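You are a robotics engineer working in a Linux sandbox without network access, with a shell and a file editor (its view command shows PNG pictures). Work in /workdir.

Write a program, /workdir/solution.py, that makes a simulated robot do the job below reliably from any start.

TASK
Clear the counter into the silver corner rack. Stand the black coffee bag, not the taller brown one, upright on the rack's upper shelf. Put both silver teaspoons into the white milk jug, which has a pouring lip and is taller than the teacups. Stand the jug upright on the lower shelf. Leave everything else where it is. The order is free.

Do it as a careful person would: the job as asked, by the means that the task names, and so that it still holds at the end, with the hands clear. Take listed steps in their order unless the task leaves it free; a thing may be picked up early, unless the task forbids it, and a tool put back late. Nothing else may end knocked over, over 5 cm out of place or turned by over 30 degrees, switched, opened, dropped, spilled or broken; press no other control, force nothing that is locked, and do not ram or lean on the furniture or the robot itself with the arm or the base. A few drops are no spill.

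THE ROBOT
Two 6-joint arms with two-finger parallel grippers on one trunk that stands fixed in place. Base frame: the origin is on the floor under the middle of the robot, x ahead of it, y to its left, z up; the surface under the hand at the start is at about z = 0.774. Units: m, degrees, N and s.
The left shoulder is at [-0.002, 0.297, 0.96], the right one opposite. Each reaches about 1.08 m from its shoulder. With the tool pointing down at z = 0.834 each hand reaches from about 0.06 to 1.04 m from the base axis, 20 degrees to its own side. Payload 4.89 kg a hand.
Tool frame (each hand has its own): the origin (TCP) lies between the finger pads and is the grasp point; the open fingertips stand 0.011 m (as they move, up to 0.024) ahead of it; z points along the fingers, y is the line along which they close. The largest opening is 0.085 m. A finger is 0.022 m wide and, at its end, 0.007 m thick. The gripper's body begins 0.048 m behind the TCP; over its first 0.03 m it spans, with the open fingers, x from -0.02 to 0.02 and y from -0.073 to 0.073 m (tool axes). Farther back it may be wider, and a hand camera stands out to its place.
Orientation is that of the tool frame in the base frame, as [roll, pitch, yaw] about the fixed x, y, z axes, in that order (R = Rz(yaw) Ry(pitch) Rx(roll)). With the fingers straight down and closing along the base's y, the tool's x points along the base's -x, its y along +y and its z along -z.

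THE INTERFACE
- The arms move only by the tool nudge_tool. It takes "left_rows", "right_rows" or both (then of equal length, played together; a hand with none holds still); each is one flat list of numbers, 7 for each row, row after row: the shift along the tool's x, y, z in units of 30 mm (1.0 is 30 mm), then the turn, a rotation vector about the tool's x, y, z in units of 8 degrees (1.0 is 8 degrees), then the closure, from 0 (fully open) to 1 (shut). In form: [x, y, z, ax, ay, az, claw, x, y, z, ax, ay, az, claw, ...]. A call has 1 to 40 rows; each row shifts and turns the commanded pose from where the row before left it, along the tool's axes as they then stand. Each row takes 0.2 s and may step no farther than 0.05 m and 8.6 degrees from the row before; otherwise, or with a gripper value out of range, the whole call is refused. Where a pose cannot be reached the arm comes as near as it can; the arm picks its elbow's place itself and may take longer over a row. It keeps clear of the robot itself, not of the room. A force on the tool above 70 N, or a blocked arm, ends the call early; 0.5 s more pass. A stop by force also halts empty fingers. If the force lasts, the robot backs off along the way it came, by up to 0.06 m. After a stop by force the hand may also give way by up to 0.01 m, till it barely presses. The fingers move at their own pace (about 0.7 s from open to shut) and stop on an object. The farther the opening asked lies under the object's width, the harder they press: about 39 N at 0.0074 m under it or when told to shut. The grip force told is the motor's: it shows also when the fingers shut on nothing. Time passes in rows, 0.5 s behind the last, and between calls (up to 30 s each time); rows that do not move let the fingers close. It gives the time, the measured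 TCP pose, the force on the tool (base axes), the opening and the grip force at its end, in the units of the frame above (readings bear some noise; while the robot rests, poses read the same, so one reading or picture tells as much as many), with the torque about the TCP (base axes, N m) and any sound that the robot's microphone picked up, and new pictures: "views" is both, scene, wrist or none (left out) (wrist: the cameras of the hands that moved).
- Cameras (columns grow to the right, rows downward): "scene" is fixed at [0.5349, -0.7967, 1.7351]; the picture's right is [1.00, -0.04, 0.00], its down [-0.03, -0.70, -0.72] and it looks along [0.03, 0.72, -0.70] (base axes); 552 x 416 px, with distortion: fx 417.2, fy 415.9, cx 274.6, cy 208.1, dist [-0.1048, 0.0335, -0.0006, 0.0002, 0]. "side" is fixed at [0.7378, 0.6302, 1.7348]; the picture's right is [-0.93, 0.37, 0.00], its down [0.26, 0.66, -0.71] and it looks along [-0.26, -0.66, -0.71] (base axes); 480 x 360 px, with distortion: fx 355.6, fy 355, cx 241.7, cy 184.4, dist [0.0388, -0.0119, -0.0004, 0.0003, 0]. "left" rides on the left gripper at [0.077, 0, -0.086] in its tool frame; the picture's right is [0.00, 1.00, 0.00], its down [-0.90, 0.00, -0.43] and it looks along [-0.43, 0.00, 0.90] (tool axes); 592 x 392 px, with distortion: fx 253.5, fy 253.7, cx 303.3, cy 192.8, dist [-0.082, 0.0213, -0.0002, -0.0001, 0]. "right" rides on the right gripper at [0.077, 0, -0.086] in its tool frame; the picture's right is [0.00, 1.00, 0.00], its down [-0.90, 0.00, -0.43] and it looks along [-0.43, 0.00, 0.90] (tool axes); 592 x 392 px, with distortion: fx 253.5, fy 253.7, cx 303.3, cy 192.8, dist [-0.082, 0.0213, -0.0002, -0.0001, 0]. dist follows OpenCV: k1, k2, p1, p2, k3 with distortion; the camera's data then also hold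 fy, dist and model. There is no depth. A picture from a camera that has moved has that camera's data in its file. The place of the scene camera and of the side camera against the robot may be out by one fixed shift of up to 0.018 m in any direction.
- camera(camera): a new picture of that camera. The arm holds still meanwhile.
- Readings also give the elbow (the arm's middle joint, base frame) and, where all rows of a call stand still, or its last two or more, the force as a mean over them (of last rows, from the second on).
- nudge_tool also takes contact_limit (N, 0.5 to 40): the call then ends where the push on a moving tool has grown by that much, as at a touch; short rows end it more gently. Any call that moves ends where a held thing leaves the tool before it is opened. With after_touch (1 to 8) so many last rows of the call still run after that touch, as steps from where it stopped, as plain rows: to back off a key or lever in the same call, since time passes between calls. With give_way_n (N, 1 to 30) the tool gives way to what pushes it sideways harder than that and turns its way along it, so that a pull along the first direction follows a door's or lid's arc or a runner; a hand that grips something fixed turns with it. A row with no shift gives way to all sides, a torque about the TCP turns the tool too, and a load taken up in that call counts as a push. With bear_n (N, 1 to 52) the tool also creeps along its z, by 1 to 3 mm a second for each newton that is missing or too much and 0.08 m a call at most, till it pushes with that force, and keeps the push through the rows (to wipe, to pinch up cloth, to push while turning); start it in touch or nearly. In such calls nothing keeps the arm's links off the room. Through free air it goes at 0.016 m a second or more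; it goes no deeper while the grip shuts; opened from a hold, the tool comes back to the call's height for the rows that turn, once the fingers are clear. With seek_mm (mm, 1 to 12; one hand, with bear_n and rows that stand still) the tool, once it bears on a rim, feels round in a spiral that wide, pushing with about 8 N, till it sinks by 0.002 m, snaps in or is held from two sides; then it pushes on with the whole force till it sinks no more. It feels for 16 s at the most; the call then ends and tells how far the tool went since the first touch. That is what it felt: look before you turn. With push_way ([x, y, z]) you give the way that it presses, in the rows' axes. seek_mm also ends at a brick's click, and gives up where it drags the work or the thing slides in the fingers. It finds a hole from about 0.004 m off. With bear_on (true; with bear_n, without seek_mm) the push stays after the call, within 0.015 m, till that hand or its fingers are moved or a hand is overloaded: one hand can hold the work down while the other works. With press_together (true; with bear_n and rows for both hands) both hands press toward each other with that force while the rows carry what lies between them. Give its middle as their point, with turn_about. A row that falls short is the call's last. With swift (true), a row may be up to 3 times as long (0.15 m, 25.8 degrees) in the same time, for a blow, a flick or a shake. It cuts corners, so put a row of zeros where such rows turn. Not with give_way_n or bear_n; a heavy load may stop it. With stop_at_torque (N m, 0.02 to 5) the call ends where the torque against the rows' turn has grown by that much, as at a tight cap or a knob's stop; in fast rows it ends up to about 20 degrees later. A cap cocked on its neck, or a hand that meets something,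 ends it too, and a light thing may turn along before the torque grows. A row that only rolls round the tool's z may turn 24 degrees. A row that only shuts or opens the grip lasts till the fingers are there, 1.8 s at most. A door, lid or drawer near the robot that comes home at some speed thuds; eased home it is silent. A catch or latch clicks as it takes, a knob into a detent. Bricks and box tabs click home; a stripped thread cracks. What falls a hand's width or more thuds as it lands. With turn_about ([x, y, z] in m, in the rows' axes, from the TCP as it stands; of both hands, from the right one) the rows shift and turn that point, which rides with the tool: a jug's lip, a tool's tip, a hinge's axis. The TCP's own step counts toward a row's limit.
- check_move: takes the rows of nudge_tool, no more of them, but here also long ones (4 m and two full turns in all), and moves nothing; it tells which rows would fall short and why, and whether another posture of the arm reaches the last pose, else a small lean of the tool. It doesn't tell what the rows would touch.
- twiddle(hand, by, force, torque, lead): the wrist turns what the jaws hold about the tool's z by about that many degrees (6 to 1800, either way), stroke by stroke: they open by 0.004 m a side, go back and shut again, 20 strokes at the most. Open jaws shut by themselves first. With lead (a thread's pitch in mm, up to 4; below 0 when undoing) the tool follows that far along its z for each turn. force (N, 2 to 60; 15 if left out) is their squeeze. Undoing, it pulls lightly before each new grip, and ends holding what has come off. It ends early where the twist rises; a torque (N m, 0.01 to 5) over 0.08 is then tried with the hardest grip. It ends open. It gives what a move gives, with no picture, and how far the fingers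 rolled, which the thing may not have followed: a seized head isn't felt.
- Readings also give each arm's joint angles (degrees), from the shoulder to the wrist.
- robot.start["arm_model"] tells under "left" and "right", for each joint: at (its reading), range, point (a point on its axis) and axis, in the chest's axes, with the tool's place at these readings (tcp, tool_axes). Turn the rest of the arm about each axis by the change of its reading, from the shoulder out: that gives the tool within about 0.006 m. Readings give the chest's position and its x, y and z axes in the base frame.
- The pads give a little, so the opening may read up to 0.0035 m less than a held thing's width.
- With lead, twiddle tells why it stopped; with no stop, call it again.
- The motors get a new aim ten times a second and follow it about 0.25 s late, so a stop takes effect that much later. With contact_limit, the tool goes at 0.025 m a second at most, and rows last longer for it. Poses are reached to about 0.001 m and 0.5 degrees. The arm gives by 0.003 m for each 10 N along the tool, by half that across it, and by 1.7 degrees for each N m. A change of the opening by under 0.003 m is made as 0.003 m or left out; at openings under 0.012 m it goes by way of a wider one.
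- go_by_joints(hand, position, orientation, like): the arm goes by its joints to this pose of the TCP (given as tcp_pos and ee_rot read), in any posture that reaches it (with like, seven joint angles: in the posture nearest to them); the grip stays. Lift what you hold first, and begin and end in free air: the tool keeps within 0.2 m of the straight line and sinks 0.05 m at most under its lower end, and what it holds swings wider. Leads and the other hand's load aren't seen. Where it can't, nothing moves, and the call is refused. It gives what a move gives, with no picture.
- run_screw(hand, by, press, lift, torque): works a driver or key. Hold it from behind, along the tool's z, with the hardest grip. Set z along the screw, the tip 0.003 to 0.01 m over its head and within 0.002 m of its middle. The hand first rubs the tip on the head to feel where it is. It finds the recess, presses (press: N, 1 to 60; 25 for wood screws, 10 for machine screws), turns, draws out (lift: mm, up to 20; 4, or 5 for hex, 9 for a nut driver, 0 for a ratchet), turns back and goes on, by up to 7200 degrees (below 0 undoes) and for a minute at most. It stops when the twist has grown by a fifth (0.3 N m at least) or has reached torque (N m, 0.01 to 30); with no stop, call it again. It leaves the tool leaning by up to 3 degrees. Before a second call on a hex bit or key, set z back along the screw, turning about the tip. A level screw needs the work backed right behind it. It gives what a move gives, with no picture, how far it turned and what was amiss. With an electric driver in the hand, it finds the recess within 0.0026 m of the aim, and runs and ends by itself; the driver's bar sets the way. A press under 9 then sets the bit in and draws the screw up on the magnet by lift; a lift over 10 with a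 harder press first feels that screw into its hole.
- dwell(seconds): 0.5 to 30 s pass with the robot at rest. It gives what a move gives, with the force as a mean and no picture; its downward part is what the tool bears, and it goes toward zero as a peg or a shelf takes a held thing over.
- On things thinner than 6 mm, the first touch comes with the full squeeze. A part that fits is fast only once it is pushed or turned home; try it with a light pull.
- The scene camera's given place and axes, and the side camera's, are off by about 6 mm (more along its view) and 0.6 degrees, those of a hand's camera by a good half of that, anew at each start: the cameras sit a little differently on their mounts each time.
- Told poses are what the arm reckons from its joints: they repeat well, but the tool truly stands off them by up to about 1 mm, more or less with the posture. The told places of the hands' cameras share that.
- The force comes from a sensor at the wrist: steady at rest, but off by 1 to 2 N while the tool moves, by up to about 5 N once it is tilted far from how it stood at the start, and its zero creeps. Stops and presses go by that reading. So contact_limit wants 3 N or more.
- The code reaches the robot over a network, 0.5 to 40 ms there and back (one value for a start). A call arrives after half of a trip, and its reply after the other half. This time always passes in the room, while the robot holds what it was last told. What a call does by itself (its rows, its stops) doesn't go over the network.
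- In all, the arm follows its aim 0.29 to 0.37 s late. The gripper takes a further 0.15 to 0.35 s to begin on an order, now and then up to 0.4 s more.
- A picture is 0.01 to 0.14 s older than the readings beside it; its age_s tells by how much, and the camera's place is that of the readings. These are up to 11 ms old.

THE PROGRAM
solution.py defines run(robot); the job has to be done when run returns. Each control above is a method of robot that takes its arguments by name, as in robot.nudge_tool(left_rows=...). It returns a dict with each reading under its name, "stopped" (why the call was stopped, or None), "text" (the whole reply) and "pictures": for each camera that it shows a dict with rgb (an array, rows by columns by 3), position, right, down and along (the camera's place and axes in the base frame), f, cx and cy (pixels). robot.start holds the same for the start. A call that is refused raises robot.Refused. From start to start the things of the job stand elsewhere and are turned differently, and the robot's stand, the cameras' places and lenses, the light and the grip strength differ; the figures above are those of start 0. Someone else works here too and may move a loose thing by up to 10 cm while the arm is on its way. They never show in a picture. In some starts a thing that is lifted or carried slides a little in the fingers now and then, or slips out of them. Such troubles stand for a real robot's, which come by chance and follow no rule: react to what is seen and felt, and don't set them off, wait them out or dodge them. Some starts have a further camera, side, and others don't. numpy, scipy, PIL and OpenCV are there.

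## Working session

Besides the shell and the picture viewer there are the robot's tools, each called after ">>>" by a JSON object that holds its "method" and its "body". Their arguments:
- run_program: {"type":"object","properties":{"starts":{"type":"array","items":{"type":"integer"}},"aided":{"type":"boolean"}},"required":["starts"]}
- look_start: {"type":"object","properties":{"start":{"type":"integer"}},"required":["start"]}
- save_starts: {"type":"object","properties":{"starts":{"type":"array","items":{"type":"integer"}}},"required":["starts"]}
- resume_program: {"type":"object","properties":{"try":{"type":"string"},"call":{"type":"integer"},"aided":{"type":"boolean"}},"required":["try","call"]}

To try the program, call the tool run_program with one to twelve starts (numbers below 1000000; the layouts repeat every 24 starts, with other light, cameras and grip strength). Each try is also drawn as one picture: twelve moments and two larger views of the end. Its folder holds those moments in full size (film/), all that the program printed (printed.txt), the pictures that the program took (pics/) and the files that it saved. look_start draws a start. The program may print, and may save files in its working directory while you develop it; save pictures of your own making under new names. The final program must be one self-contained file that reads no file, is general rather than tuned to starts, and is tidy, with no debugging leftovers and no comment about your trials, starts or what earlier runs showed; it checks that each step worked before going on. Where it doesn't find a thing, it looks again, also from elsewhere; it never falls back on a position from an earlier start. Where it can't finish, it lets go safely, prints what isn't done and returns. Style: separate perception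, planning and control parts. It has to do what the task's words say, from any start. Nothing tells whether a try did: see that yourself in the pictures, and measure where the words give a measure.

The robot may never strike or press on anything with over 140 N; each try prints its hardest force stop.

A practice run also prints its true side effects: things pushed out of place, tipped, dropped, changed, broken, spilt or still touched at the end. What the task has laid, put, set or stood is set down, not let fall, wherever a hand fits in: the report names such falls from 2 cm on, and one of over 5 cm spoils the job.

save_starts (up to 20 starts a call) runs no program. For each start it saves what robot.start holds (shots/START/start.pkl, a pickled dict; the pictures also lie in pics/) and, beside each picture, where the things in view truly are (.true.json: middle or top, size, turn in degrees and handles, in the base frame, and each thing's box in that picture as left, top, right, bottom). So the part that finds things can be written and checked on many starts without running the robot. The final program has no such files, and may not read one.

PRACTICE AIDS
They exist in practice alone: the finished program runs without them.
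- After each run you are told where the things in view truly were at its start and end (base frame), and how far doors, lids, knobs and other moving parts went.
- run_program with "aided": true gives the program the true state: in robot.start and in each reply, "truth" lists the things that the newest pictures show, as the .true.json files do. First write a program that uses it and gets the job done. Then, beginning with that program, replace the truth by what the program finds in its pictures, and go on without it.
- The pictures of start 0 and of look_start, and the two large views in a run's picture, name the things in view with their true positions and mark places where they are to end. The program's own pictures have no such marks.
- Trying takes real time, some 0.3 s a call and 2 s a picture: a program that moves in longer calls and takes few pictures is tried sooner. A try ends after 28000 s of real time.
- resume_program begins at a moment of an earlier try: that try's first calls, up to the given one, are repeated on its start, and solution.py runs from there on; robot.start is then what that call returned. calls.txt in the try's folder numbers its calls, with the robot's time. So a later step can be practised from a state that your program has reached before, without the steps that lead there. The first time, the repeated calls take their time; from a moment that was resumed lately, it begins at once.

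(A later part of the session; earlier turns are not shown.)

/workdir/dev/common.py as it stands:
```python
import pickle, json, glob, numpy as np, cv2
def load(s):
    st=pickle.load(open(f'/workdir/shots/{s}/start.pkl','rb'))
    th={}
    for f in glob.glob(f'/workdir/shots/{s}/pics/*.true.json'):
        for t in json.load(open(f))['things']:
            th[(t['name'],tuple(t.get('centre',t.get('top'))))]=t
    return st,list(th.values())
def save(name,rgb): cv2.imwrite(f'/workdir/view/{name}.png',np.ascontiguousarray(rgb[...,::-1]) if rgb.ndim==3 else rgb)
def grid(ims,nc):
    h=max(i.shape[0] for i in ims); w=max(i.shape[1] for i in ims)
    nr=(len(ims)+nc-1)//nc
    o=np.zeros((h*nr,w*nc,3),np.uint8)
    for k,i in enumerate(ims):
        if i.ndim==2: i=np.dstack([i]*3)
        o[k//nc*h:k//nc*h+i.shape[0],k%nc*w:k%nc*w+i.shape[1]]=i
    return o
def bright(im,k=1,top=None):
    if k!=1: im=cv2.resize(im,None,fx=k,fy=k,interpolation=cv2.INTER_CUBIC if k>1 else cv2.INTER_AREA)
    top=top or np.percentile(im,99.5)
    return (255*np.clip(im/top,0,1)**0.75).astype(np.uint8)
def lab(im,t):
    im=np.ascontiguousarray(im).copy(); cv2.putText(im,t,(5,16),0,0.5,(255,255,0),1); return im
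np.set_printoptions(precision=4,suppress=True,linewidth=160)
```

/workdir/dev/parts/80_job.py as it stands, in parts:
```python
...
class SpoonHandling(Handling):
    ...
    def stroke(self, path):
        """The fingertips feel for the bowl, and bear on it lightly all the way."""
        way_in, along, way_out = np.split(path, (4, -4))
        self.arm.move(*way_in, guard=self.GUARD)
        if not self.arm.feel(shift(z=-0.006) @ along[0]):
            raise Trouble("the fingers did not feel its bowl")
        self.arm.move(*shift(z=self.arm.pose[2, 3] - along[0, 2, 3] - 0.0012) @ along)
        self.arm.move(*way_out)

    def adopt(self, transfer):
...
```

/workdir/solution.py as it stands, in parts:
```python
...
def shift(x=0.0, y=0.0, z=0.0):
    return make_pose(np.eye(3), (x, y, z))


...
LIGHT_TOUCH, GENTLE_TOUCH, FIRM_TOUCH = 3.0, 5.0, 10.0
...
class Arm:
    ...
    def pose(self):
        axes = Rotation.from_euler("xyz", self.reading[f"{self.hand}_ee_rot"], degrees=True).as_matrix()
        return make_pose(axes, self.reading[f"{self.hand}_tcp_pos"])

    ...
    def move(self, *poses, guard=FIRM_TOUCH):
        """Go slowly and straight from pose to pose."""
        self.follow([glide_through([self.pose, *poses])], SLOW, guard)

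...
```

```bash
cd /workdir; grep -n "def move" -A28 dev/parts/70_control.py; grep -n "def feel" -A18 dev/parts/70_control.py; grep -n "def _follow" -A40 dev/parts/70_control.py; grep -n "FIRM_TOUCH\b" dev/parts/*.py | head; sed -n 322,343p dev/parts/80_job.py
```

```text
96:    def move(self, *poses, guard=FIRM_TOUCH):
97-        """Go slowly and straight from pose to pose."""
98-        self.follow([glide_through([self.pose, *poses])], SLOW, guard)
99-
100-    def feel(self, *poses, speed=CREEP):
101-        """Go from pose to pose up to a light touch; tells whether there was one."""
102-        return bool(self._follow([glide_through([self.pose, *poses])], speed, LIGHT_TOUCH))
103-
104-    def set_opening(self, opening):
105-        self.asked_opening = float(np.clip(opening, 0.0, MAX_OPENING))
106-        self._play([np.zeros(6)] * 3)
107-
108-    def rest(self):
109-        self.reading = self.robot.dwell(seconds=0.5)
110-
100:    def feel(self, *poses, speed=CREEP):
101-        """Go from pose to pose up to a light touch; tells whether there was one."""
102-        return bool(self._follow([glide_through([self.pose, *poses])], speed, LIGHT_TOUCH))
103-
104-    def set_opening(self, opening):
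105-        self.asked_opening = float(np.clip(opening, 0.0, MAX_OPENING))
106-        self._play([np.zeros(6)] * 3)
107-
108-    def rest(self):
109-        self.reading = self.robot.dwell(seconds=0.5)
110-
79:    def _follow(self, legs, speed, touch):
80-        distance, angle = gap(self.pose, legs[0][0])
81-        if distance > 0.003 or angle > 1.0:
82-            legs = [glide(self.pose, legs[0][0]), *legs]
83-        poses = [self.pose] + [pose for leg in legs for pose in pace(leg, speed)]
84-        steps = [untwist(inv(a) @ b) for a, b in zip(poses, poses[1:])]
85-        return self._play(steps, contact_limit=touch) if touch else self._play(steps + [np.zeros(6)])
86-
87-    def follow(self, legs, speed, guard=None):
88-        """Follow legs of tool poses to their end. A touch of the guard's force, or any other stop, is trouble."""
89-        goal = legs[-1][-1]
90-        stop = self._follow(legs, speed, guard)
91-        if not stop and 0.002 < gap(self.pose, goal)[0] < 0.04:
92-            stop = self._follow([glide(self.pose, goal)], SLOW, guard or FIRM_TOUCH)
93-        if stop or gap(self.pose, goal)[0] > 0.006:
94-            raise Trouble(stop or f"the {self.hand} arm fell short")
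95-
96-    def move(self, *poses, guard=FIRM_TOUCH):
97-        """Go slowly and straight from pose to pose."""
98-        self.follow([glide_through([self.pose, *poses])], SLOW, guard)
99-
100-    def feel(self, *poses, speed=CREEP):
101-        """Go from pose to pose up to a light touch; tells whether there was one."""
102-        return bool(self._follow([glide_through([self.pose, *poses])], speed, LIGHT_TOUCH))
103-
104-    def set_opening(self, opening):
105-        self.asked_opening = float(np.clip(opening, 0.0, MAX_OPENING))
106-        self._play([np.zeros(6)] * 3)
107-
108-    def rest(self):
109-        self.reading = self.robot.dwell(seconds=0.5)
110-
dev/parts/70_control.py:9:LIGHT_TOUCH, GENTLE_TOUCH, FIRM_TOUCH = 3.0, 5.0, 10.0
dev/parts/70_control.py:92:            stop = self._follow([glide(self.pose, goal)], SLOW, guard or FIRM_TOUCH)
dev/parts/70_control.py:96:    def move(self, *poses, guard=FIRM_TOUCH):
dev/parts/80_job.py:464:    SHAPE, SHELF, WATCHED, GUARD, RISE, TOLERANCE = BAG, "upper", True, FIRM_TOUCH, 0.018, 0.02

    def post_watcher(self, sight, path):
        """Bring the other hand to where it sees the sight, clear of this hand's path of poses."""
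        other, postures = self.place.other(self.arm), self.arm.kinematics.inverse(np.array(path))
        sight = replace(sight, screen=self.place.space(other, postures[-1]).other)
        self.watcher = self.place.post([other], sight, postures)
        if not self.watcher:
            self.place.park(other)

    def approach(self, path, opening):
        """Bring the hand to where its path to the thing begins; gives the thing's pose as seen then."""
        self.watcher = None
        self.place.park(self.place.other(self.arm))
        if self.WATCHED:
            self.post_watcher(self.sight(self.thing.pose), [self.arm.pose, *path])
            self.confirm()
        self.arm.set_opening(opening)
        if not self.place.travel(self.arm, self.arm.kinematics.inverse(path[0])):
            raise Trouble("there is no way to it")
        return self.confirm()

    def make_push(self, push):
```

```bash
cd /workdir; python - <<'E'
p='dev/parts/80_job.py'; s=open(p).read()
a="""        self.arm.move(*shift(z=self.arm.pose[2, 3] - along[0, 2, 3] - 0.0012) @ along)
        self.arm.move(*way_out)
"""
b="""        self.arm.move(*shift(z=self.arm.pose[2, 3] - along[0, 2, 3] - 0.0025) @ along, guard=2 * FIRM_TOUCH)
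        self.arm.move(*way_out, guard=2 * FIRM_TOUCH)
"""
assert s.count(a)==1; open(p,'w').write(s.replace(a,b))
E
dev/build.sh; python dev/lint.py; wc -l solution.py; cp solution.py dev/solution_v9.py; rm -rf dev/parts_v9; cp -r dev/parts dev/parts_v9; tail -60 solution.py; grep -n "open(\|truth\|_say\|imwrite\|\.save" solution.py
```

```text
unused local surface_under x
unused local surface_under y
undefined []
longest 136 2622
[]
2621 solution.py
            return super().set_down(pose, way)
        goal = pose @ self.hold
        self.arm.move(shift(*way[-1]) @ goal)
        for height in (0.06, 0.012):
            left = self.arm.pose[2, 3] - goal[2, 3]
            if left > height:
                self.arm.feel(*(shift(*step) @ goal for step in way[::-1] if step[2] < left - 0.005), speed=CAREFUL)
        self.check_hold()
        if self.arm.pose[2, 3] - goal[2, 3] > 0.035:
            raise Trouble("it does not go in")
        self.confirm_jug()

    def inspect(self):
        if self.stopovers is not None:
            return super().inspect()
        self.settle([self.place.eyes.look(arm) for arm in (self.arm, self.watcher) if arm])

    def missing(self):
        """A spoon that was lost over the jug and is not on the counter has gone in."""
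        if norm((self.thing.middle - self.jug.middle)[:2]) > 0.1:
            super().missing()
        self.stopovers = None
        self.settle(self.place.look_round(self.free_arms, self.sight(), 2))

    def settle(self, views):
        """Look for the handle over the rim; from then on the spoon is a part of the jug."""
        fit = find_handle(views, self.jug.pose)
        if fit.match < 0.3:
            raise Trouble("it does not show in the jug")
        self.place.found.in_jug.append(inv(self.jug.pose) @ fit.pose)
        self.place.scene.things.remove(self.thing)
        self.jug.shape, self.lost = FULL_JUG, False


def attempt(aim, handling, place, thing):
    """Do one step of the job, and tell how it went."""
    try:
        if not thing:
            raise Trouble("not found")
        handling(place, thing).run()
        print(f"Done: {aim}.")
    except Trouble as trouble:
        print(f"Not done: {aim} ({trouble}).")


def run(robot):
    place = Workplace(robot)
    try:
        place.explore()
    except Trouble as trouble:
        print(f"Nothing is done: {trouble}.")
        return
    found = place.found
    first, second, *_ = [*found.spoons, None, None] if found.jug else [None, None]
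    attempt("the black coffee bag on the upper shelf", BagHandling, place, found.bag)
    attempt("the first teaspoon in the jug", SpoonHandling, place, first)
    attempt("the second teaspoon in the jug", SpoonHandling, place, second)
    attempt("the jug on the lower shelf", JugHandling, place, found.jug)
    with contextlib.suppress(Trouble):
        place.park(*place.arms.values())
```

```bash
cd /workdir; grep -n "def surface_under" -A12 solution.py; grep -n "def surface_under" -A8 dev/solution_v8.py
```

```text
2106:    def surface_under(self, x, y):
2107-        return self.place.scene.counter
2108-
2109-    def missing(self):
2110-        raise Trouble("it is nowhere to be seen")
2111-
2112-    def secure(self):
2113-        """Make sure of the grip; tells whether the thing is held."""
2114-        return self.WIDTHS[0] < self.arm.opening < self.WIDTHS[1]
2115-
2116-    def check_hold(self):
2117-        self.thing.pose = self.arm.pose @ inv(self.hold)
2118-        if not self.secure():
--
2318:    def surface_under(self, x, y):
2319-        rack = self.place.found.rack.pose
2320-        from_corner = apply(inv(rack), (x, y, 0.0))[:2] - RACK_CORNER
2321-        return rack[2, 3] + SHELF_HEIGHTS[self.SHELF] * (from_corner.max() < 0 and norm(from_corner) < RACK_RADIUS)
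2322-
2323-    def arrived(self):
2324-        return self.surface_under(*self.thing.middle[:2]) > self.place.scene.counter + 0.005 and tilt(self.thing.pose) < ASKEW
2325-
2326-
2327-class BagHandling(ShelfHandling):
2328-    SHAPE, SHELF, WATCHED, GUARD, RISE, TOLERANCE = BAG, "upper", True, FIRM_TOUCH, 0.018, 0.02
2329-    LOOK, LEAST_MATCH, PLAY = (0.42, 60), 0.2, (0.005, 0.002, 0.005, 3.0, 6.0, 3.0)
2330-    bulk = HANGING_BAG
2055:    def surface_under(self, x, y):
2056-        return self.place.scene.counter
2057-
2058-    def missing(self):
2059-        raise Trouble("it is nowhere to be seen")
2060-
2061-    def secure(self):
2062-        """Make sure of the grip; tells whether the thing is held."""
2063-        return self.WIDTHS[0] < self.arm.opening < self.WIDTHS[1]
--
2257:    def surface_under(self, x, y):
2258-        rack = self.place.found.rack.pose
2259-        from_corner = apply(inv(rack), (x, y, 0.0))[:2] - RACK_CORNER
2260-        return rack[2, 3] + SHELF_HEIGHTS[self.SHELF] * (from_corner.max() < 0 and norm(from_corner) < RACK_RADIUS)
2261-
2262-    def arrived(self):
2263-        return self.surface_under(*self.thing.middle[:2]) > self.place.scene.counter + 0.005 and tilt(self.thing.pose) < ASKEW
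2264-
2265-
```

>>> {"method": "run_program", "body": {"starts": [288,289,290,291,292,293,294,295,296,297]}}

```text
start 288: the program ran to its end; ended at 487 s after 218 calls; force stops 0; side effects: none; picture: runs/054_start288/film.png
truly, at the start (base frame, m): coffee bag middle [0.8, -0.383, 0.898], turned 26.0 degrees; corner rack upper shelf top [0.852, -0.065, 1.045], turned -91.0 degrees; teaspoon middle [0.349, 0.082, 0.789], turned 30.0 degrees; milk jug middle [0.519, -0.068, 0.832], turned -165.0 degrees; teaspoon middle [0.297, 0.253, 0.789], turned -74.0 degrees; corner rack lower shelf top [0.852, -0.065, 0.795], turned -91.0 degrees
truly, at the end (base frame, m): coffee bag middle [0.833, -0.055, 1.159]; corner rack upper shelf top [0.852, -0.065, 1.045], turned -91.0 degrees; teaspoon middle [0.826, -0.083, 0.867], turned -180.0 degrees; milk jug middle [0.827, -0.096, 0.845], turned -45.0 degrees; teaspoon middle [0.829, -0.088, 0.869], turned 161.0 degrees; corner rack lower shelf top [0.852, -0.065, 0.795], turned -91.0 degrees
truly, parts that move: kitchen scale tare button slides from 0 (shut) to 2 (open) mm: -0 at the start, -0 to -0 on the way, -0 at the end
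Done: the black coffee bag on the upper shelf.
Done: the first teaspoon in the jug.
Done: the second teaspoon in the jug.
Done: the jug on the lower shelf.

start 289: the program ran to its end; ended at 831 s after 305 calls; force stops 0; side effects: none; picture: runs/054_start289/film.png
truly, at the start (base frame, m): coffee bag middle [0.941, -0.308, 0.886], turned -92.0 degrees; corner rack upper shelf top [0.86, -0.014, 1.033], turned -92.0 degrees; teaspoon middle [0.357, 0.114, 0.777], turned -117.0 degrees; milk jug middle [0.589, 0.114, 0.82], turned -49.0 degrees; teaspoon middle [0.475, 0.428, 0.777], turned 65.0 degrees; corner rack lower shelf top [0.86, -0.014, 0.783], turned -92.0 degrees
truly, at the end (base frame, m): coffee bag middle [0.872, -0.025, 1.147]; corner rack upper shelf top [0.86, -0.014, 1.033], turned -92.0 degrees; teaspoon middle [0.815, -0.044, 0.857], turned 59.0 degrees; milk jug middle [0.835, -0.043, 0.833], turned -47.0 degrees; teaspoon middle [0.815, -0.038, 0.855], turned 40.0 degrees; corner rack lower shelf top [0.86, -0.014, 0.783], turned -92.0 degrees
truly, parts that move: kitchen scale tare button slides from 0 (shut) to 2 (open) mm: -0 at the start, -0 to -0 on the way, -0 at the end
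black coffee bag: neither hand can get at it
Done: the black coffee bag on the upper shelf.
Done: the first teaspoon in the jug.
teaspoon: the fingers did not get it by its edges
Done: the second teaspoon in the jug.
Done: the jug on the lower shelf.

start 290: the program ran to its end; ended at 532 s after 227 calls; force stops 0; side effects: none; picture: runs/054_start290/film.png
truly, at the start (base frame, m): coffee bag middle [0.864, -0.322, 0.885], turned -80.0 degrees; corner rack upper shelf top [0.919, 0.123, 1.032], turned -92.0 degrees; teaspoon middle [0.339, 0.056, 0.776], turned 150.0 degrees; milk jug middle [0.6, 0.27, 0.819], turned -159.0 degrees; teaspoon middle [0.335, 0.278, 0.776], turned 100.0 degrees; corner rack lower shelf top [0.919, 0.123, 0.782], turned -92.0 degrees
truly, at the end (base frame, m): coffee bag middle [0.929, 0.11, 1.146]; corner rack upper shelf top [0.919, 0.123, 1.032], turned -92.0 degrees; teaspoon middle [0.879, 0.076, 0.853], turned 79.0 degrees; milk jug middle [0.886, 0.106, 0.832], turned 71.0 degrees; teaspoon middle [0.873, 0.07, 0.855], turned 72.0 degrees; corner rack lower shelf top [0.919, 0.123, 0.782], turned -92.0 degrees
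truly, parts that move: kitchen scale tare button slides from 0 (shut) to 2 (open) mm: -0 at the start, -0 to -0 on the way, -0 at the end
Done: the black coffee bag on the upper shelf.
Done: the first teaspoon in the jug.
Done: the second teaspoon in the jug.
Done: the jug on the lower shelf.

start 291: the program ran to its end; ended at 467 s after 199 calls; force stops 0; side effects: none; picture: runs/054_start291/film.png
truly, at the start (base frame, m): coffee bag middle [0.821, -0.385, 0.893], turned 131.0 degrees; corner rack upper shelf top [0.89, -0.121, 1.041], turned -94.0 degrees; teaspoon middle [0.434, -0.046, 0.784], turned 151.0 degrees; milk jug middle [0.639, -0.021, 0.827], turned -94.0 degrees; teaspoon middle [0.405, 0.069, 0.784], turned 14.0 degrees; corner rack lower shelf top [0.89, -0.121, 0.791], turned -94.0 degrees
truly, at the end (base frame, m): coffee bag middle [0.873, -0.164, 1.155]; corner rack upper shelf top [0.89, -0.121, 1.041], turned -94.0 degrees; teaspoon middle [0.865, -0.136, 0.864], turned 170.0 degrees; milk jug middle [0.867, -0.129, 0.841], turned 22.0 degrees; teaspoon middle [0.86, -0.142, 0.863], turned 156.0 degrees; corner rack lower shelf top [0.89, -0.121, 0.791], turned -94.0 degrees
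truly, parts that move: kitchen scale tare button slides from 0 (shut) to 2 (open) mm: -0 at the start, -0 to -0 on the way, -0 at the end
Done: the black coffee bag on the upper shelf.
Done: the first teaspoon in the jug.
Done: the second teaspoon in the jug.
Done: the jug on the lower shelf.

start 292: the program ran to its end; ended at 538 s after 240 calls; force stops 0; side effects: none; picture: runs/054_start292/film.png
truly, at the start (base frame, m): coffee bag middle [0.856, -0.315, 0.897], turned -179.0 degrees; corner rack upper shelf top [0.861, -0.055, 1.045], turned -93.0 degrees; teaspoon middle [0.327, -0.291, 0.789], turned -127.0 degrees; milk jug middle [0.483, -0.058, 0.831], turned 88.0 degrees; teaspoon middle [0.413, 0.117, 0.789], turned -40.0 degrees; corner rack lower shelf top [0.861, -0.055, 0.795], turned -93.0 degrees
truly, at the end (base frame, m): coffee bag middle [0.873, -0.068, 1.159]; corner rack upper shelf top [0.861, -0.055, 1.045], turned -93.0 degrees; teaspoon middle [0.806, -0.093, 0.866], turned 3.0 degrees; milk jug middle [0.836, -0.092, 0.845], turned -3.0 degrees; teaspoon middle [0.799, -0.089, 0.868], turned -3.0 degrees; corner rack lower shelf top [0.861, -0.055, 0.795], turned -93.0 degrees
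truly, parts that move: kitchen scale tare button slides from 0 (shut) to 2 (open) mm: -0 at the start, -0 to -0 on the way, -0 at the end
Done: the black coffee bag on the upper shelf.
teaspoon: stopped in row 13 (left hand): the held thing left the tool; the commanded pose is now the measured one
Done: the first teaspoon in the jug.
Done: the second teaspoon in the jug.
Done: the jug on the lower shelf.

start 293: the program ran to its end; ended at 538 s after 234 calls; force stops 0; side effects: none; picture: runs/054_start293/film.png
truly, at the start (base frame, m): coffee bag middle [0.819, -0.393, 0.881], turned -64.0 degrees; corner rack upper shelf top [0.899, -0.107, 1.029], turned -95.0 degrees; teaspoon middle [0.37, -0.098, 0.772], turned 60.0 degrees; milk jug middle [0.517, -0.043, 0.815], turned -159.0 degrees; teaspoon middle [0.488, 0.248, 0.772], turned 178.0 degrees; corner rack lower shelf top [0.899, -0.107, 0.779], turned -95.0 degrees
truly, at the end (base frame, m): coffee bag middle [0.909, -0.119, 1.143]; corner rack upper shelf top [0.899, -0.107, 1.029], turned -95.0 degrees; teaspoon middle [0.848, -0.131, 0.852], turned 31.0 degrees; milk jug middle [0.876, -0.133, 0.829], turned -36.0 degrees; teaspoon middle [0.849, -0.123, 0.851], turned 16.0 degrees; corner rack lower shelf top [0.899, -0.107, 0.779], turned -95.0 degrees
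truly, parts that move: kitchen scale tare button slides from 0 (shut) to 2 (open) mm: -0 at the start, -0 to -0 on the way, -0 at the end
Done: the black coffee bag on the upper shelf.
Done: the first teaspoon in the jug.
Done: the second teaspoon in the jug.
Done: the jug on the lower shelf.

start 294: the program ran to its end; ended at 453 s after 190 calls; force stops 0; side effects: none; picture: runs/054_start294/film.png
truly, at the start (base frame, m): coffee bag middle [0.833, -0.299, 0.899], turned 7.0 degrees; corner rack upper shelf top [0.853, 0.032, 1.046], turned -86.0 degrees; teaspoon middle [0.365, -0.139, 0.79], turned -155.0 degrees; milk jug middle [0.525, 0.043, 0.833], turned -15.0 degrees; teaspoon middle [0.366, 0.34, 0.79], turned 144.0 degrees; corner rack lower shelf top [0.853, 0.032, 0.796], turned -86.0 degrees
truly, at the end (base frame, m): coffee bag middle [0.837, 0.046, 1.16]; corner rack upper shelf top [0.853, 0.032, 1.046], turned -86.0 degrees; teaspoon middle [0.832, -0.004, 0.869], turned -140.0 degrees; milk jug middle [0.835, -0.001, 0.846], turned 21.0 degrees; teaspoon middle [0.83, 0.005, 0.871], turned -136.0 degrees; corner rack lower shelf top [0.853, 0.032, 0.796], turned -86.0 degrees
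truly, parts that move: kitchen scale tare button slides from 0 (shut) to 2 (open) mm: -0 at the start, -0 to -0 on the way, -0 at the end
Done: the black coffee bag on the upper shelf.
Done: the first teaspoon in the jug.
Done: the second teaspoon in the jug.
Done: the jug on the lower shelf.

start 295: the program ran to its end; ended at 438 s after 190 calls; force stops 0; side effects: none; picture: runs/054_start295/film.png
truly, at the start (base frame, m): coffee bag middle [0.822, -0.268, 0.888], turned 163.0 degrees; corner rack upper shelf top [0.85, -0.021, 1.036], turned -92.0 degrees; teaspoon middle [0.384, -0.17, 0.78], turned -98.0 degrees; milk jug middle [0.571, 0.023, 0.822], turned 59.0 degrees; teaspoon middle [0.361, 0.075, 0.78], turned -127.0 degrees; corner rack lower shelf top [0.85, -0.021, 0.786], turned -92.0 degrees
truly, at the end (base frame, m): coffee bag middle [0.861, -0.035, 1.15]; corner rack upper shelf top [0.85, -0.021, 1.036], turned -92.0 degrees; teaspoon middle [0.807, -0.077, 0.859], turned 75.0 degrees; milk jug middle [0.817, -0.04, 0.836], turned 75.0 degrees; teaspoon middle [0.807, -0.069, 0.857], turned 67.0 degrees; corner rack lower shelf top [0.85, -0.021, 0.786], turned -92.0 degrees
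truly, parts that move: kitchen scale tare button slides from 0 (shut) to 2 (open) mm: -0 at the start, -0 to -0 on the way, -0 at the end
Done: the black coffee bag on the upper shelf.
Done: the first teaspoon in the jug.
Done: the second teaspoon in the jug.
Done: the jug on the lower shelf.

start 296: the program ran to its end; ended at 623 s after 263 calls; force stops 0; side effects: none; picture: runs/054_start296/film.png
truly, at the start (base frame, m): coffee bag middle [1.014, -0.28, 0.885], turned 140.0 degrees; corner rack upper shelf top [0.949, -0.032, 1.033], turned -84.0 degrees; teaspoon middle [0.435, -0.216, 0.776], turned -8.0 degrees; milk jug middle [0.645, 0.027, 0.819], turned 81.0 degrees; teaspoon middle [0.392, 0.414, 0.776], turned 8.0 degrees; corner rack lower shelf top [0.949, -0.032, 0.783], turned -84.0 degrees
truly, at the end (base frame, m): coffee bag middle [0.961, -0.046, 1.147]; corner rack upper shelf top [0.949, -0.032, 1.033], turned -84.0 degrees; teaspoon middle [0.928, -0.085, 0.857], turned 116.0 degrees; milk jug middle [0.918, -0.054, 0.833], turned 82.0 degrees; teaspoon middle [0.908, -0.09, 0.855], turned 116.0 degrees; corner rack lower shelf top [0.949, -0.032, 0.783], turned -84.0 degrees
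truly, parts that move: crockery cupboard door turns from 0 (shut) to 90 (open) degrees: 0 at the start, 0 to 0 on the way, 0 at the end; kitchen scale tare button slides from 0 (shut) to 2 (open) mm: -0 at the start, -0 to -0 on the way, -0 at the end
Done: the black coffee bag on the upper shelf.
teaspoon: it is not between the fingers
Done: the first teaspoon in the jug.
Done: the second teaspoon in the jug.
Done: the jug on the lower shelf.

start 297: the program ran to its end; ended at 882 s after 349 calls; force stops 0; side effects: none; picture: runs/054_start297/film.png
truly, at the start (base frame, m): coffee bag middle [0.804, -0.339, 0.899], turned 93.0 degrees; corner rack upper shelf top [0.833, -0.039, 1.046], turned -92.0 degrees; teaspoon middle [0.254, -0.25, 0.79], turned -149.0 degrees; milk jug middle [0.495, -0.035, 0.833], turned 169.0 degrees; teaspoon middle [0.288, 0.085, 0.79], turned -92.0 degrees; corner rack lower shelf top [0.833, -0.039, 0.796], turned -92.0 degrees
truly, at the end (base frame, m): coffee bag middle [0.846, -0.05, 1.16]; corner rack upper shelf top [0.833, -0.039, 1.046], turned -92.0 degrees; teaspoon middle [0.798, -0.059, 0.869], turned -163.0 degrees; milk jug middle [0.8, -0.057, 0.846], turned 70.0 degrees; teaspoon middle [0.805, -0.062, 0.87], turned 165.0 degrees; corner rack lower shelf top [0.833, -0.039, 0.796], turned -92.0 degrees
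truly, parts that move: crockery cupboard door turns from 0 (shut) to 90 (open) degrees: 0 at the start, 0 to 0 on the way, 0 at the end; kitchen scale tare button slides from 0 (shut) to 2 (open) mm: -0 at the start, -0 to -0 on the way, -0 at the end
Done: the black coffee bag on the upper shelf.
teaspoon: the fingers did not get it by its edges
Done: the first teaspoon in the jug.
Done: the second teaspoon in the jug.
milk jug: it has slid in the fingers
milk jug: there is no way to its place
milk jug: stopped in row 16 (right hand): the held thing left the tool; the commanded pose is now the measured one
milk jug: neither hand can get at it
milk jug: neither hand can get at it
milk jug: neither hand can get at it
milk jug: neither hand can get at it
milk jug: neither hand can get at it
Done: the jug on the lower shelf.
```

View /workdir/runs/054_start297/film.png

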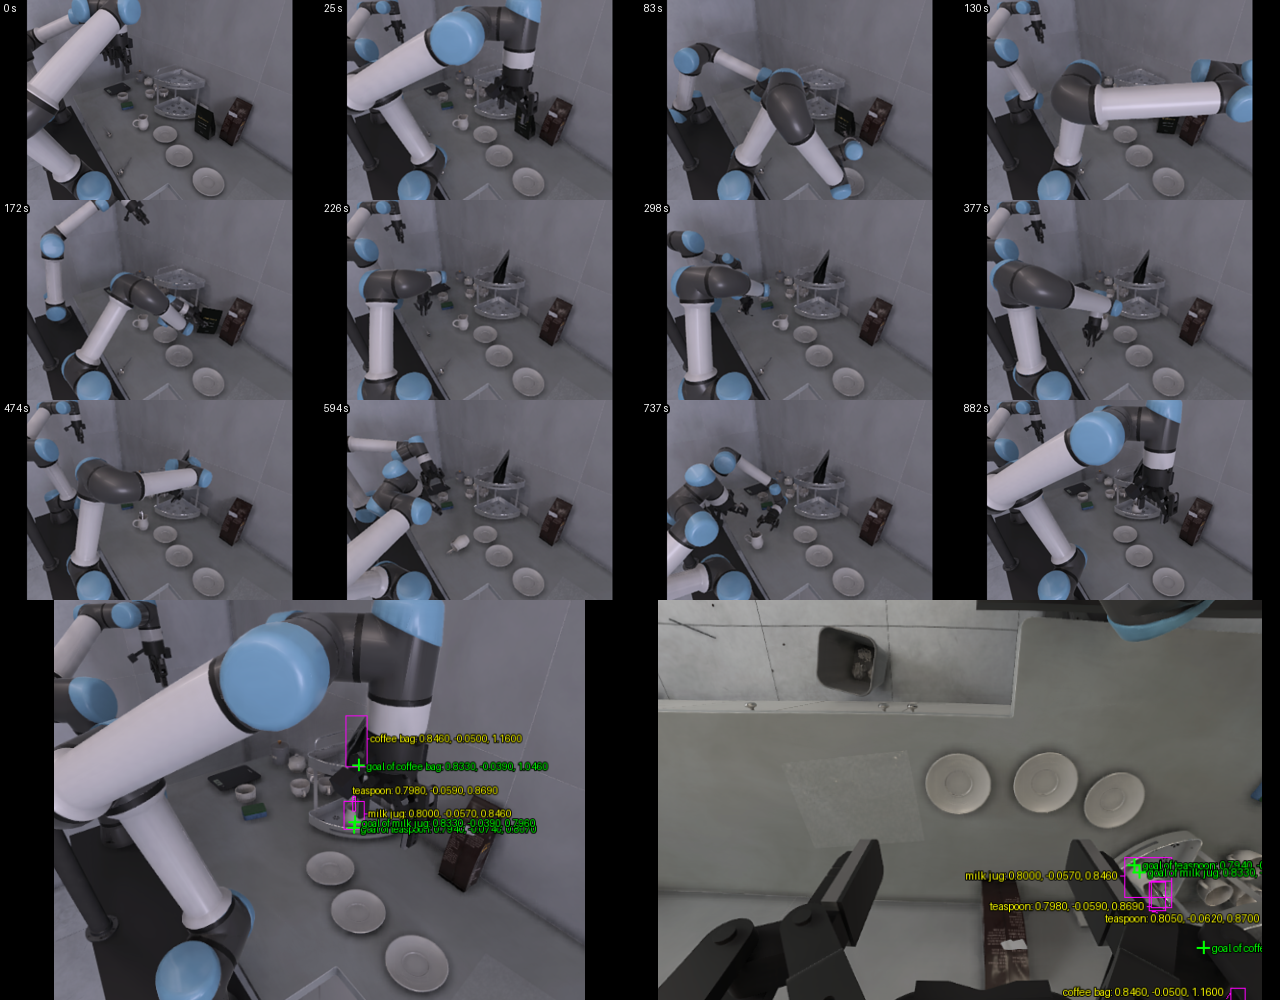

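View /workdir/runs/054_start292/film.png

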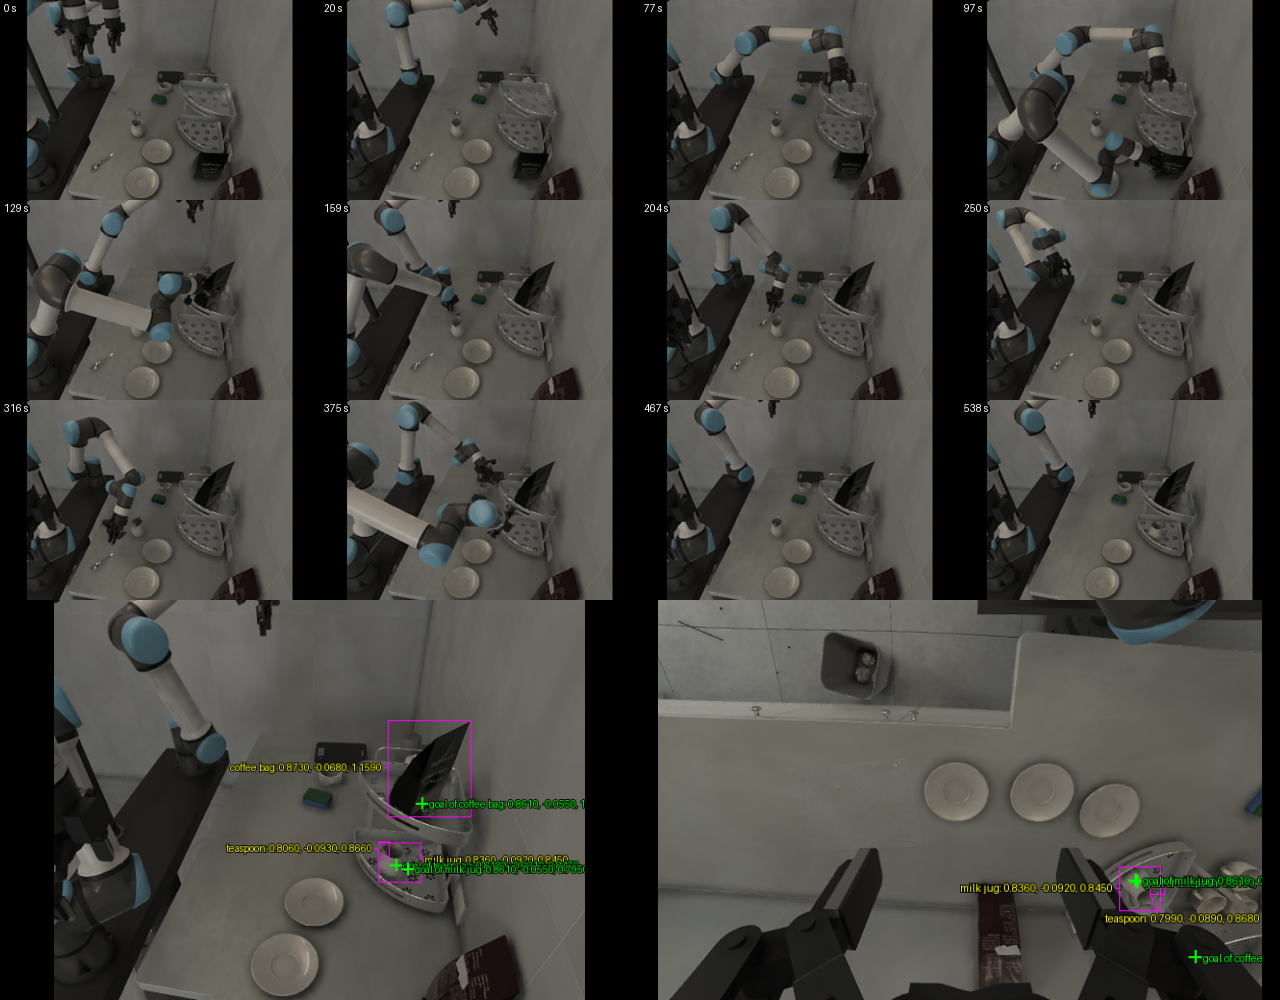

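```bash
cd /workdir; ls runs/054_start297/film runs/054_start297; ls runs/054_start297/pics | tail -8; cat dev/ps.py; cmp solution.py dev/solution_v9.py && echo same
```

```text
runs/054_start297:
calls.txt
film
film.png
pics
printed.txt
solution.py

runs/054_start297/film:
00_0s.png
01_25s.png
02_83s.png
03_130s.png
04_172s.png
05_226s.png
06_298s.png
07_377s.png
08_474s.png
09_594s.png
10_737s.png
11_882s.png
381_right.json
381_right.png
382_left.json
382_left.png
390_right.json
390_right.png
391_left.json
391_left.png
"""ps.py run glob [-k] : sheet from a run's pics folder; env CROP=x0,y0,x1,y1 K= C= G=gamma I=indices"""
import sys,os
from common import *
n,s=sys.argv[1].split('_'); F=sorted(glob.glob(f'/workdir/runs/{int(n):03d}_start{s}/pics/*{sys.argv[2]}.png')); E=os.environ
if 'I' in E: F=[F[int(i)] for i in E['I'].split(',')]
ims=[]
for f in F:
    im=cv2.imread(f)[...,::-1]
    if 'CROP' in E: x0,y0,x1,y1=map(int,E['CROP'].split(',')); im=im[y0:y1,x0:x1]
    ims.append(lab(bright(np.ascontiguousarray(im),float(E.get('K',1)),float(E['TOP']) if 'TOP' in E else None),os.path.basename(f)[:-4]))
save('sheet',grid(ims,int(E.get('C',3))))
same
```

```bash
cd /workdir/dev; export OMP_NUM_THREADS=1; python - <<'E'
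from common import *
ims=[]
for s in range(288,298):
    F=sorted(glob.glob(f'/workdir/runs/054_start{s}/pics/*.png'))
    F=[f for f in F if 'left' in f or 'right' in f][-2:]
    for f in F:
        im=cv2.imread(f)[...,::-1][50:330,150:450]
        ims.append(lab(bright(np.ascontiguousarray(im),1.0,None),f'{s} '+os.path.basename(f)[:-4]))
save('ends54',grid(ims,4))
E
ls -la /workdir/view/ends54.png /workdir/dev/view/ends54.png 2>/dev/null; grep -il "fall\|fell" /workdir/runs/054_start*/printed.txt
```

```text
Traceback (most recent call last):
  File "<stdin>", line 8, in <module>
NameError: name 'os' is not defined. Did you mean: 's'? Or did you forget to import 'os'?
```

```bash
cd /workdir/dev; export OMP_NUM_THREADS=1; python - <<'E'
import os
from common import *
ims=[]
for s in range(288,298):
    F=sorted(glob.glob(f'/workdir/runs/054_start{s}/pics/*.png'))
    F=[f for f in F if 'left' in f or 'right' in f][-2:]
    for f in F:
        im=cv2.imread(f)[...,::-1][50:330,150:450]
        ims.append(lab(bright(np.ascontiguousarray(im),1.0,None),f'{s} '+os.path.basename(f)[:-4]))
save('ends54',grid(ims,4))
E
find /workdir -name ends54.png
```

```text
/workdir/view/ends54.png
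```

View /workdir/view/ends54.png

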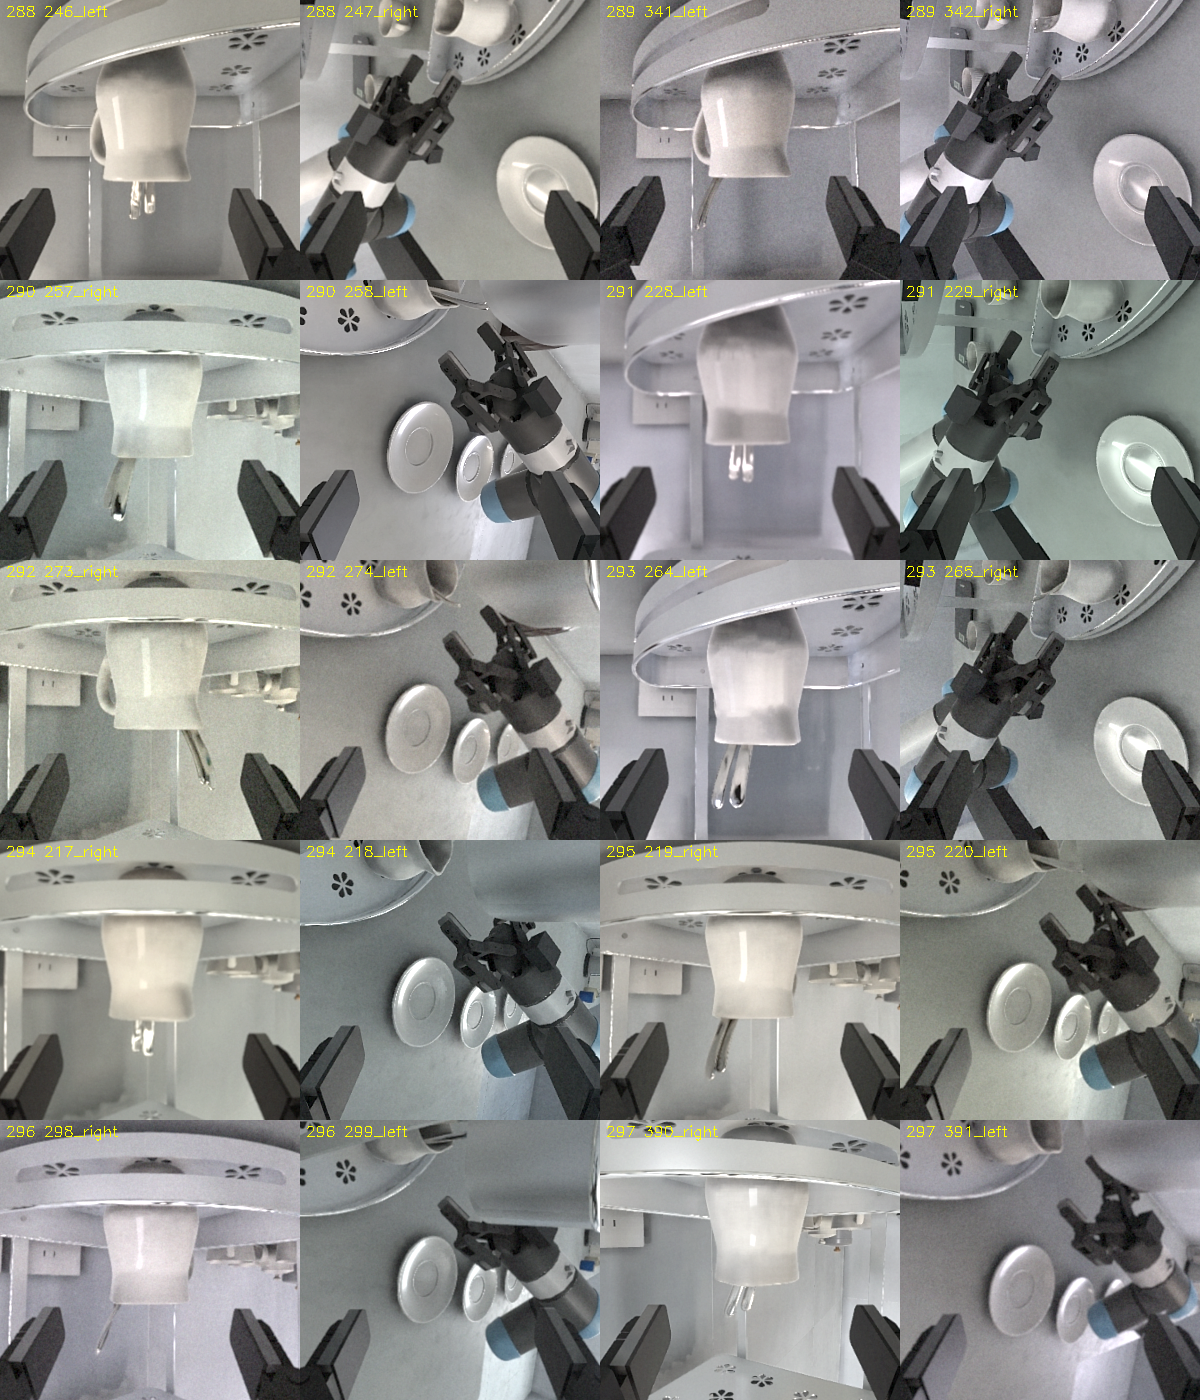

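```bash
cd /workdir; head -40 solution.py; grep -n "^# " solution.py; grep -n -i "start [0-9]\|trial\|debug\|earlier run\|practice\|layout" solution.py; grep -n "print(" solution.py; cmp solution.py runs/054_start297/solution.py && echo "identical to the file that ran"
```

```text
"""Clear the counter into the corner rack.

The black coffee bag is stood on the upper shelf, both teaspoons go into the
milk jug, and the jug is stood on the lower shelf.

Parts: geometry, shapes, perception, planning, control, and the job itself.
Lengths are in metres and angles in degrees; a pose is a 4 x 4 matrix.
"""
import contextlib
import copy
import itertools
import math
from dataclasses import dataclass, field, replace
from functools import cached_property, partial

import cv2
import numpy as np
from scipy import ndimage
from scipy.optimize import least_squares
from scipy.spatial import ConvexHull, KDTree
from scipy.spatial.transform import Rotation

# =============================================================================
# Geometry
# =============================================================================

HANDS = ("left", "right")
UP = np.array([0.0, 0.0, 1.0])
inv = np.linalg.inv
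norm = np.linalg.norm


def make_pose(axes, position):
    pose = np.eye(4)
    pose[:3, :3], pose[:3, 3] = axes, position
    return pose


def shift(x=0.0, y=0.0, z=0.0):
    return make_pose(np.eye(3), (x, y, z))
23:# =============================================================================
24:# Geometry
25:# =============================================================================
143:# =============================================================================
144:# Shapes
145:# =============================================================================
266:# The rack's frame has its origin on the counter under the middle of the shelves, with the
267:# straight sides towards +x (the wall) and +y.
272:# The middles of the flowers that are punched into each shelf.
297:# A bag's printed front faces +y; its sealed top edge runs along x, above the front.
302:# The room that it may take up in the hand, where it leans forward and sags.
308:# =============================================================================
309:# The robot's geometry
310:# =============================================================================
355:# Which of an arm's balls cover what.
426:# =============================================================================
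427:# Perception: pictures and outlines
428:# =============================================================================
625:# =============================================================================
626:# Perception: the hand cameras' mounts and the rack
627:# =============================================================================
629:# Straight stretches of the open gripper's outline as its own camera sees it (one half, tool frame).
733:# =============================================================================
734:# Perception: the things of the job
735:# =============================================================================
1030:# =============================================================================
1031:# Perception: the room
1032:# =============================================================================
1163:# =============================================================================
1164:# Planning: free space, paths and viewpoints
1165:# =============================================================================
1406:# =============================================================================
1407:# Planning: grips, places and transfers
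1408:# =============================================================================
1650:# Places (x, y) low on one half of the bag, and the headings, for pushes that turn it without tipping it.
1756:# =============================================================================
1757:# Control
1758:# =============================================================================
1761:# The longest shift and turn of one row.
1866:# =============================================================================
1867:# The job: moving about and looking
1868:# =============================================================================
1870:# Places (x, y, z) and attitudes (yaw, lean) from which the right hand looks over the counter; the left mirrors them.
1966:# =============================================================================
1967:# The job: one thing from the counter to its goal
1968:# =============================================================================
2016:                print(f"{self.thing.shape.name}: {trouble}")
2602:        print(f"Done: {aim}.")
2604:        print(f"Not done: {aim} ({trouble}).")
2612:        print(f"Nothing is done: {trouble}.")
identical to the file that ran
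```

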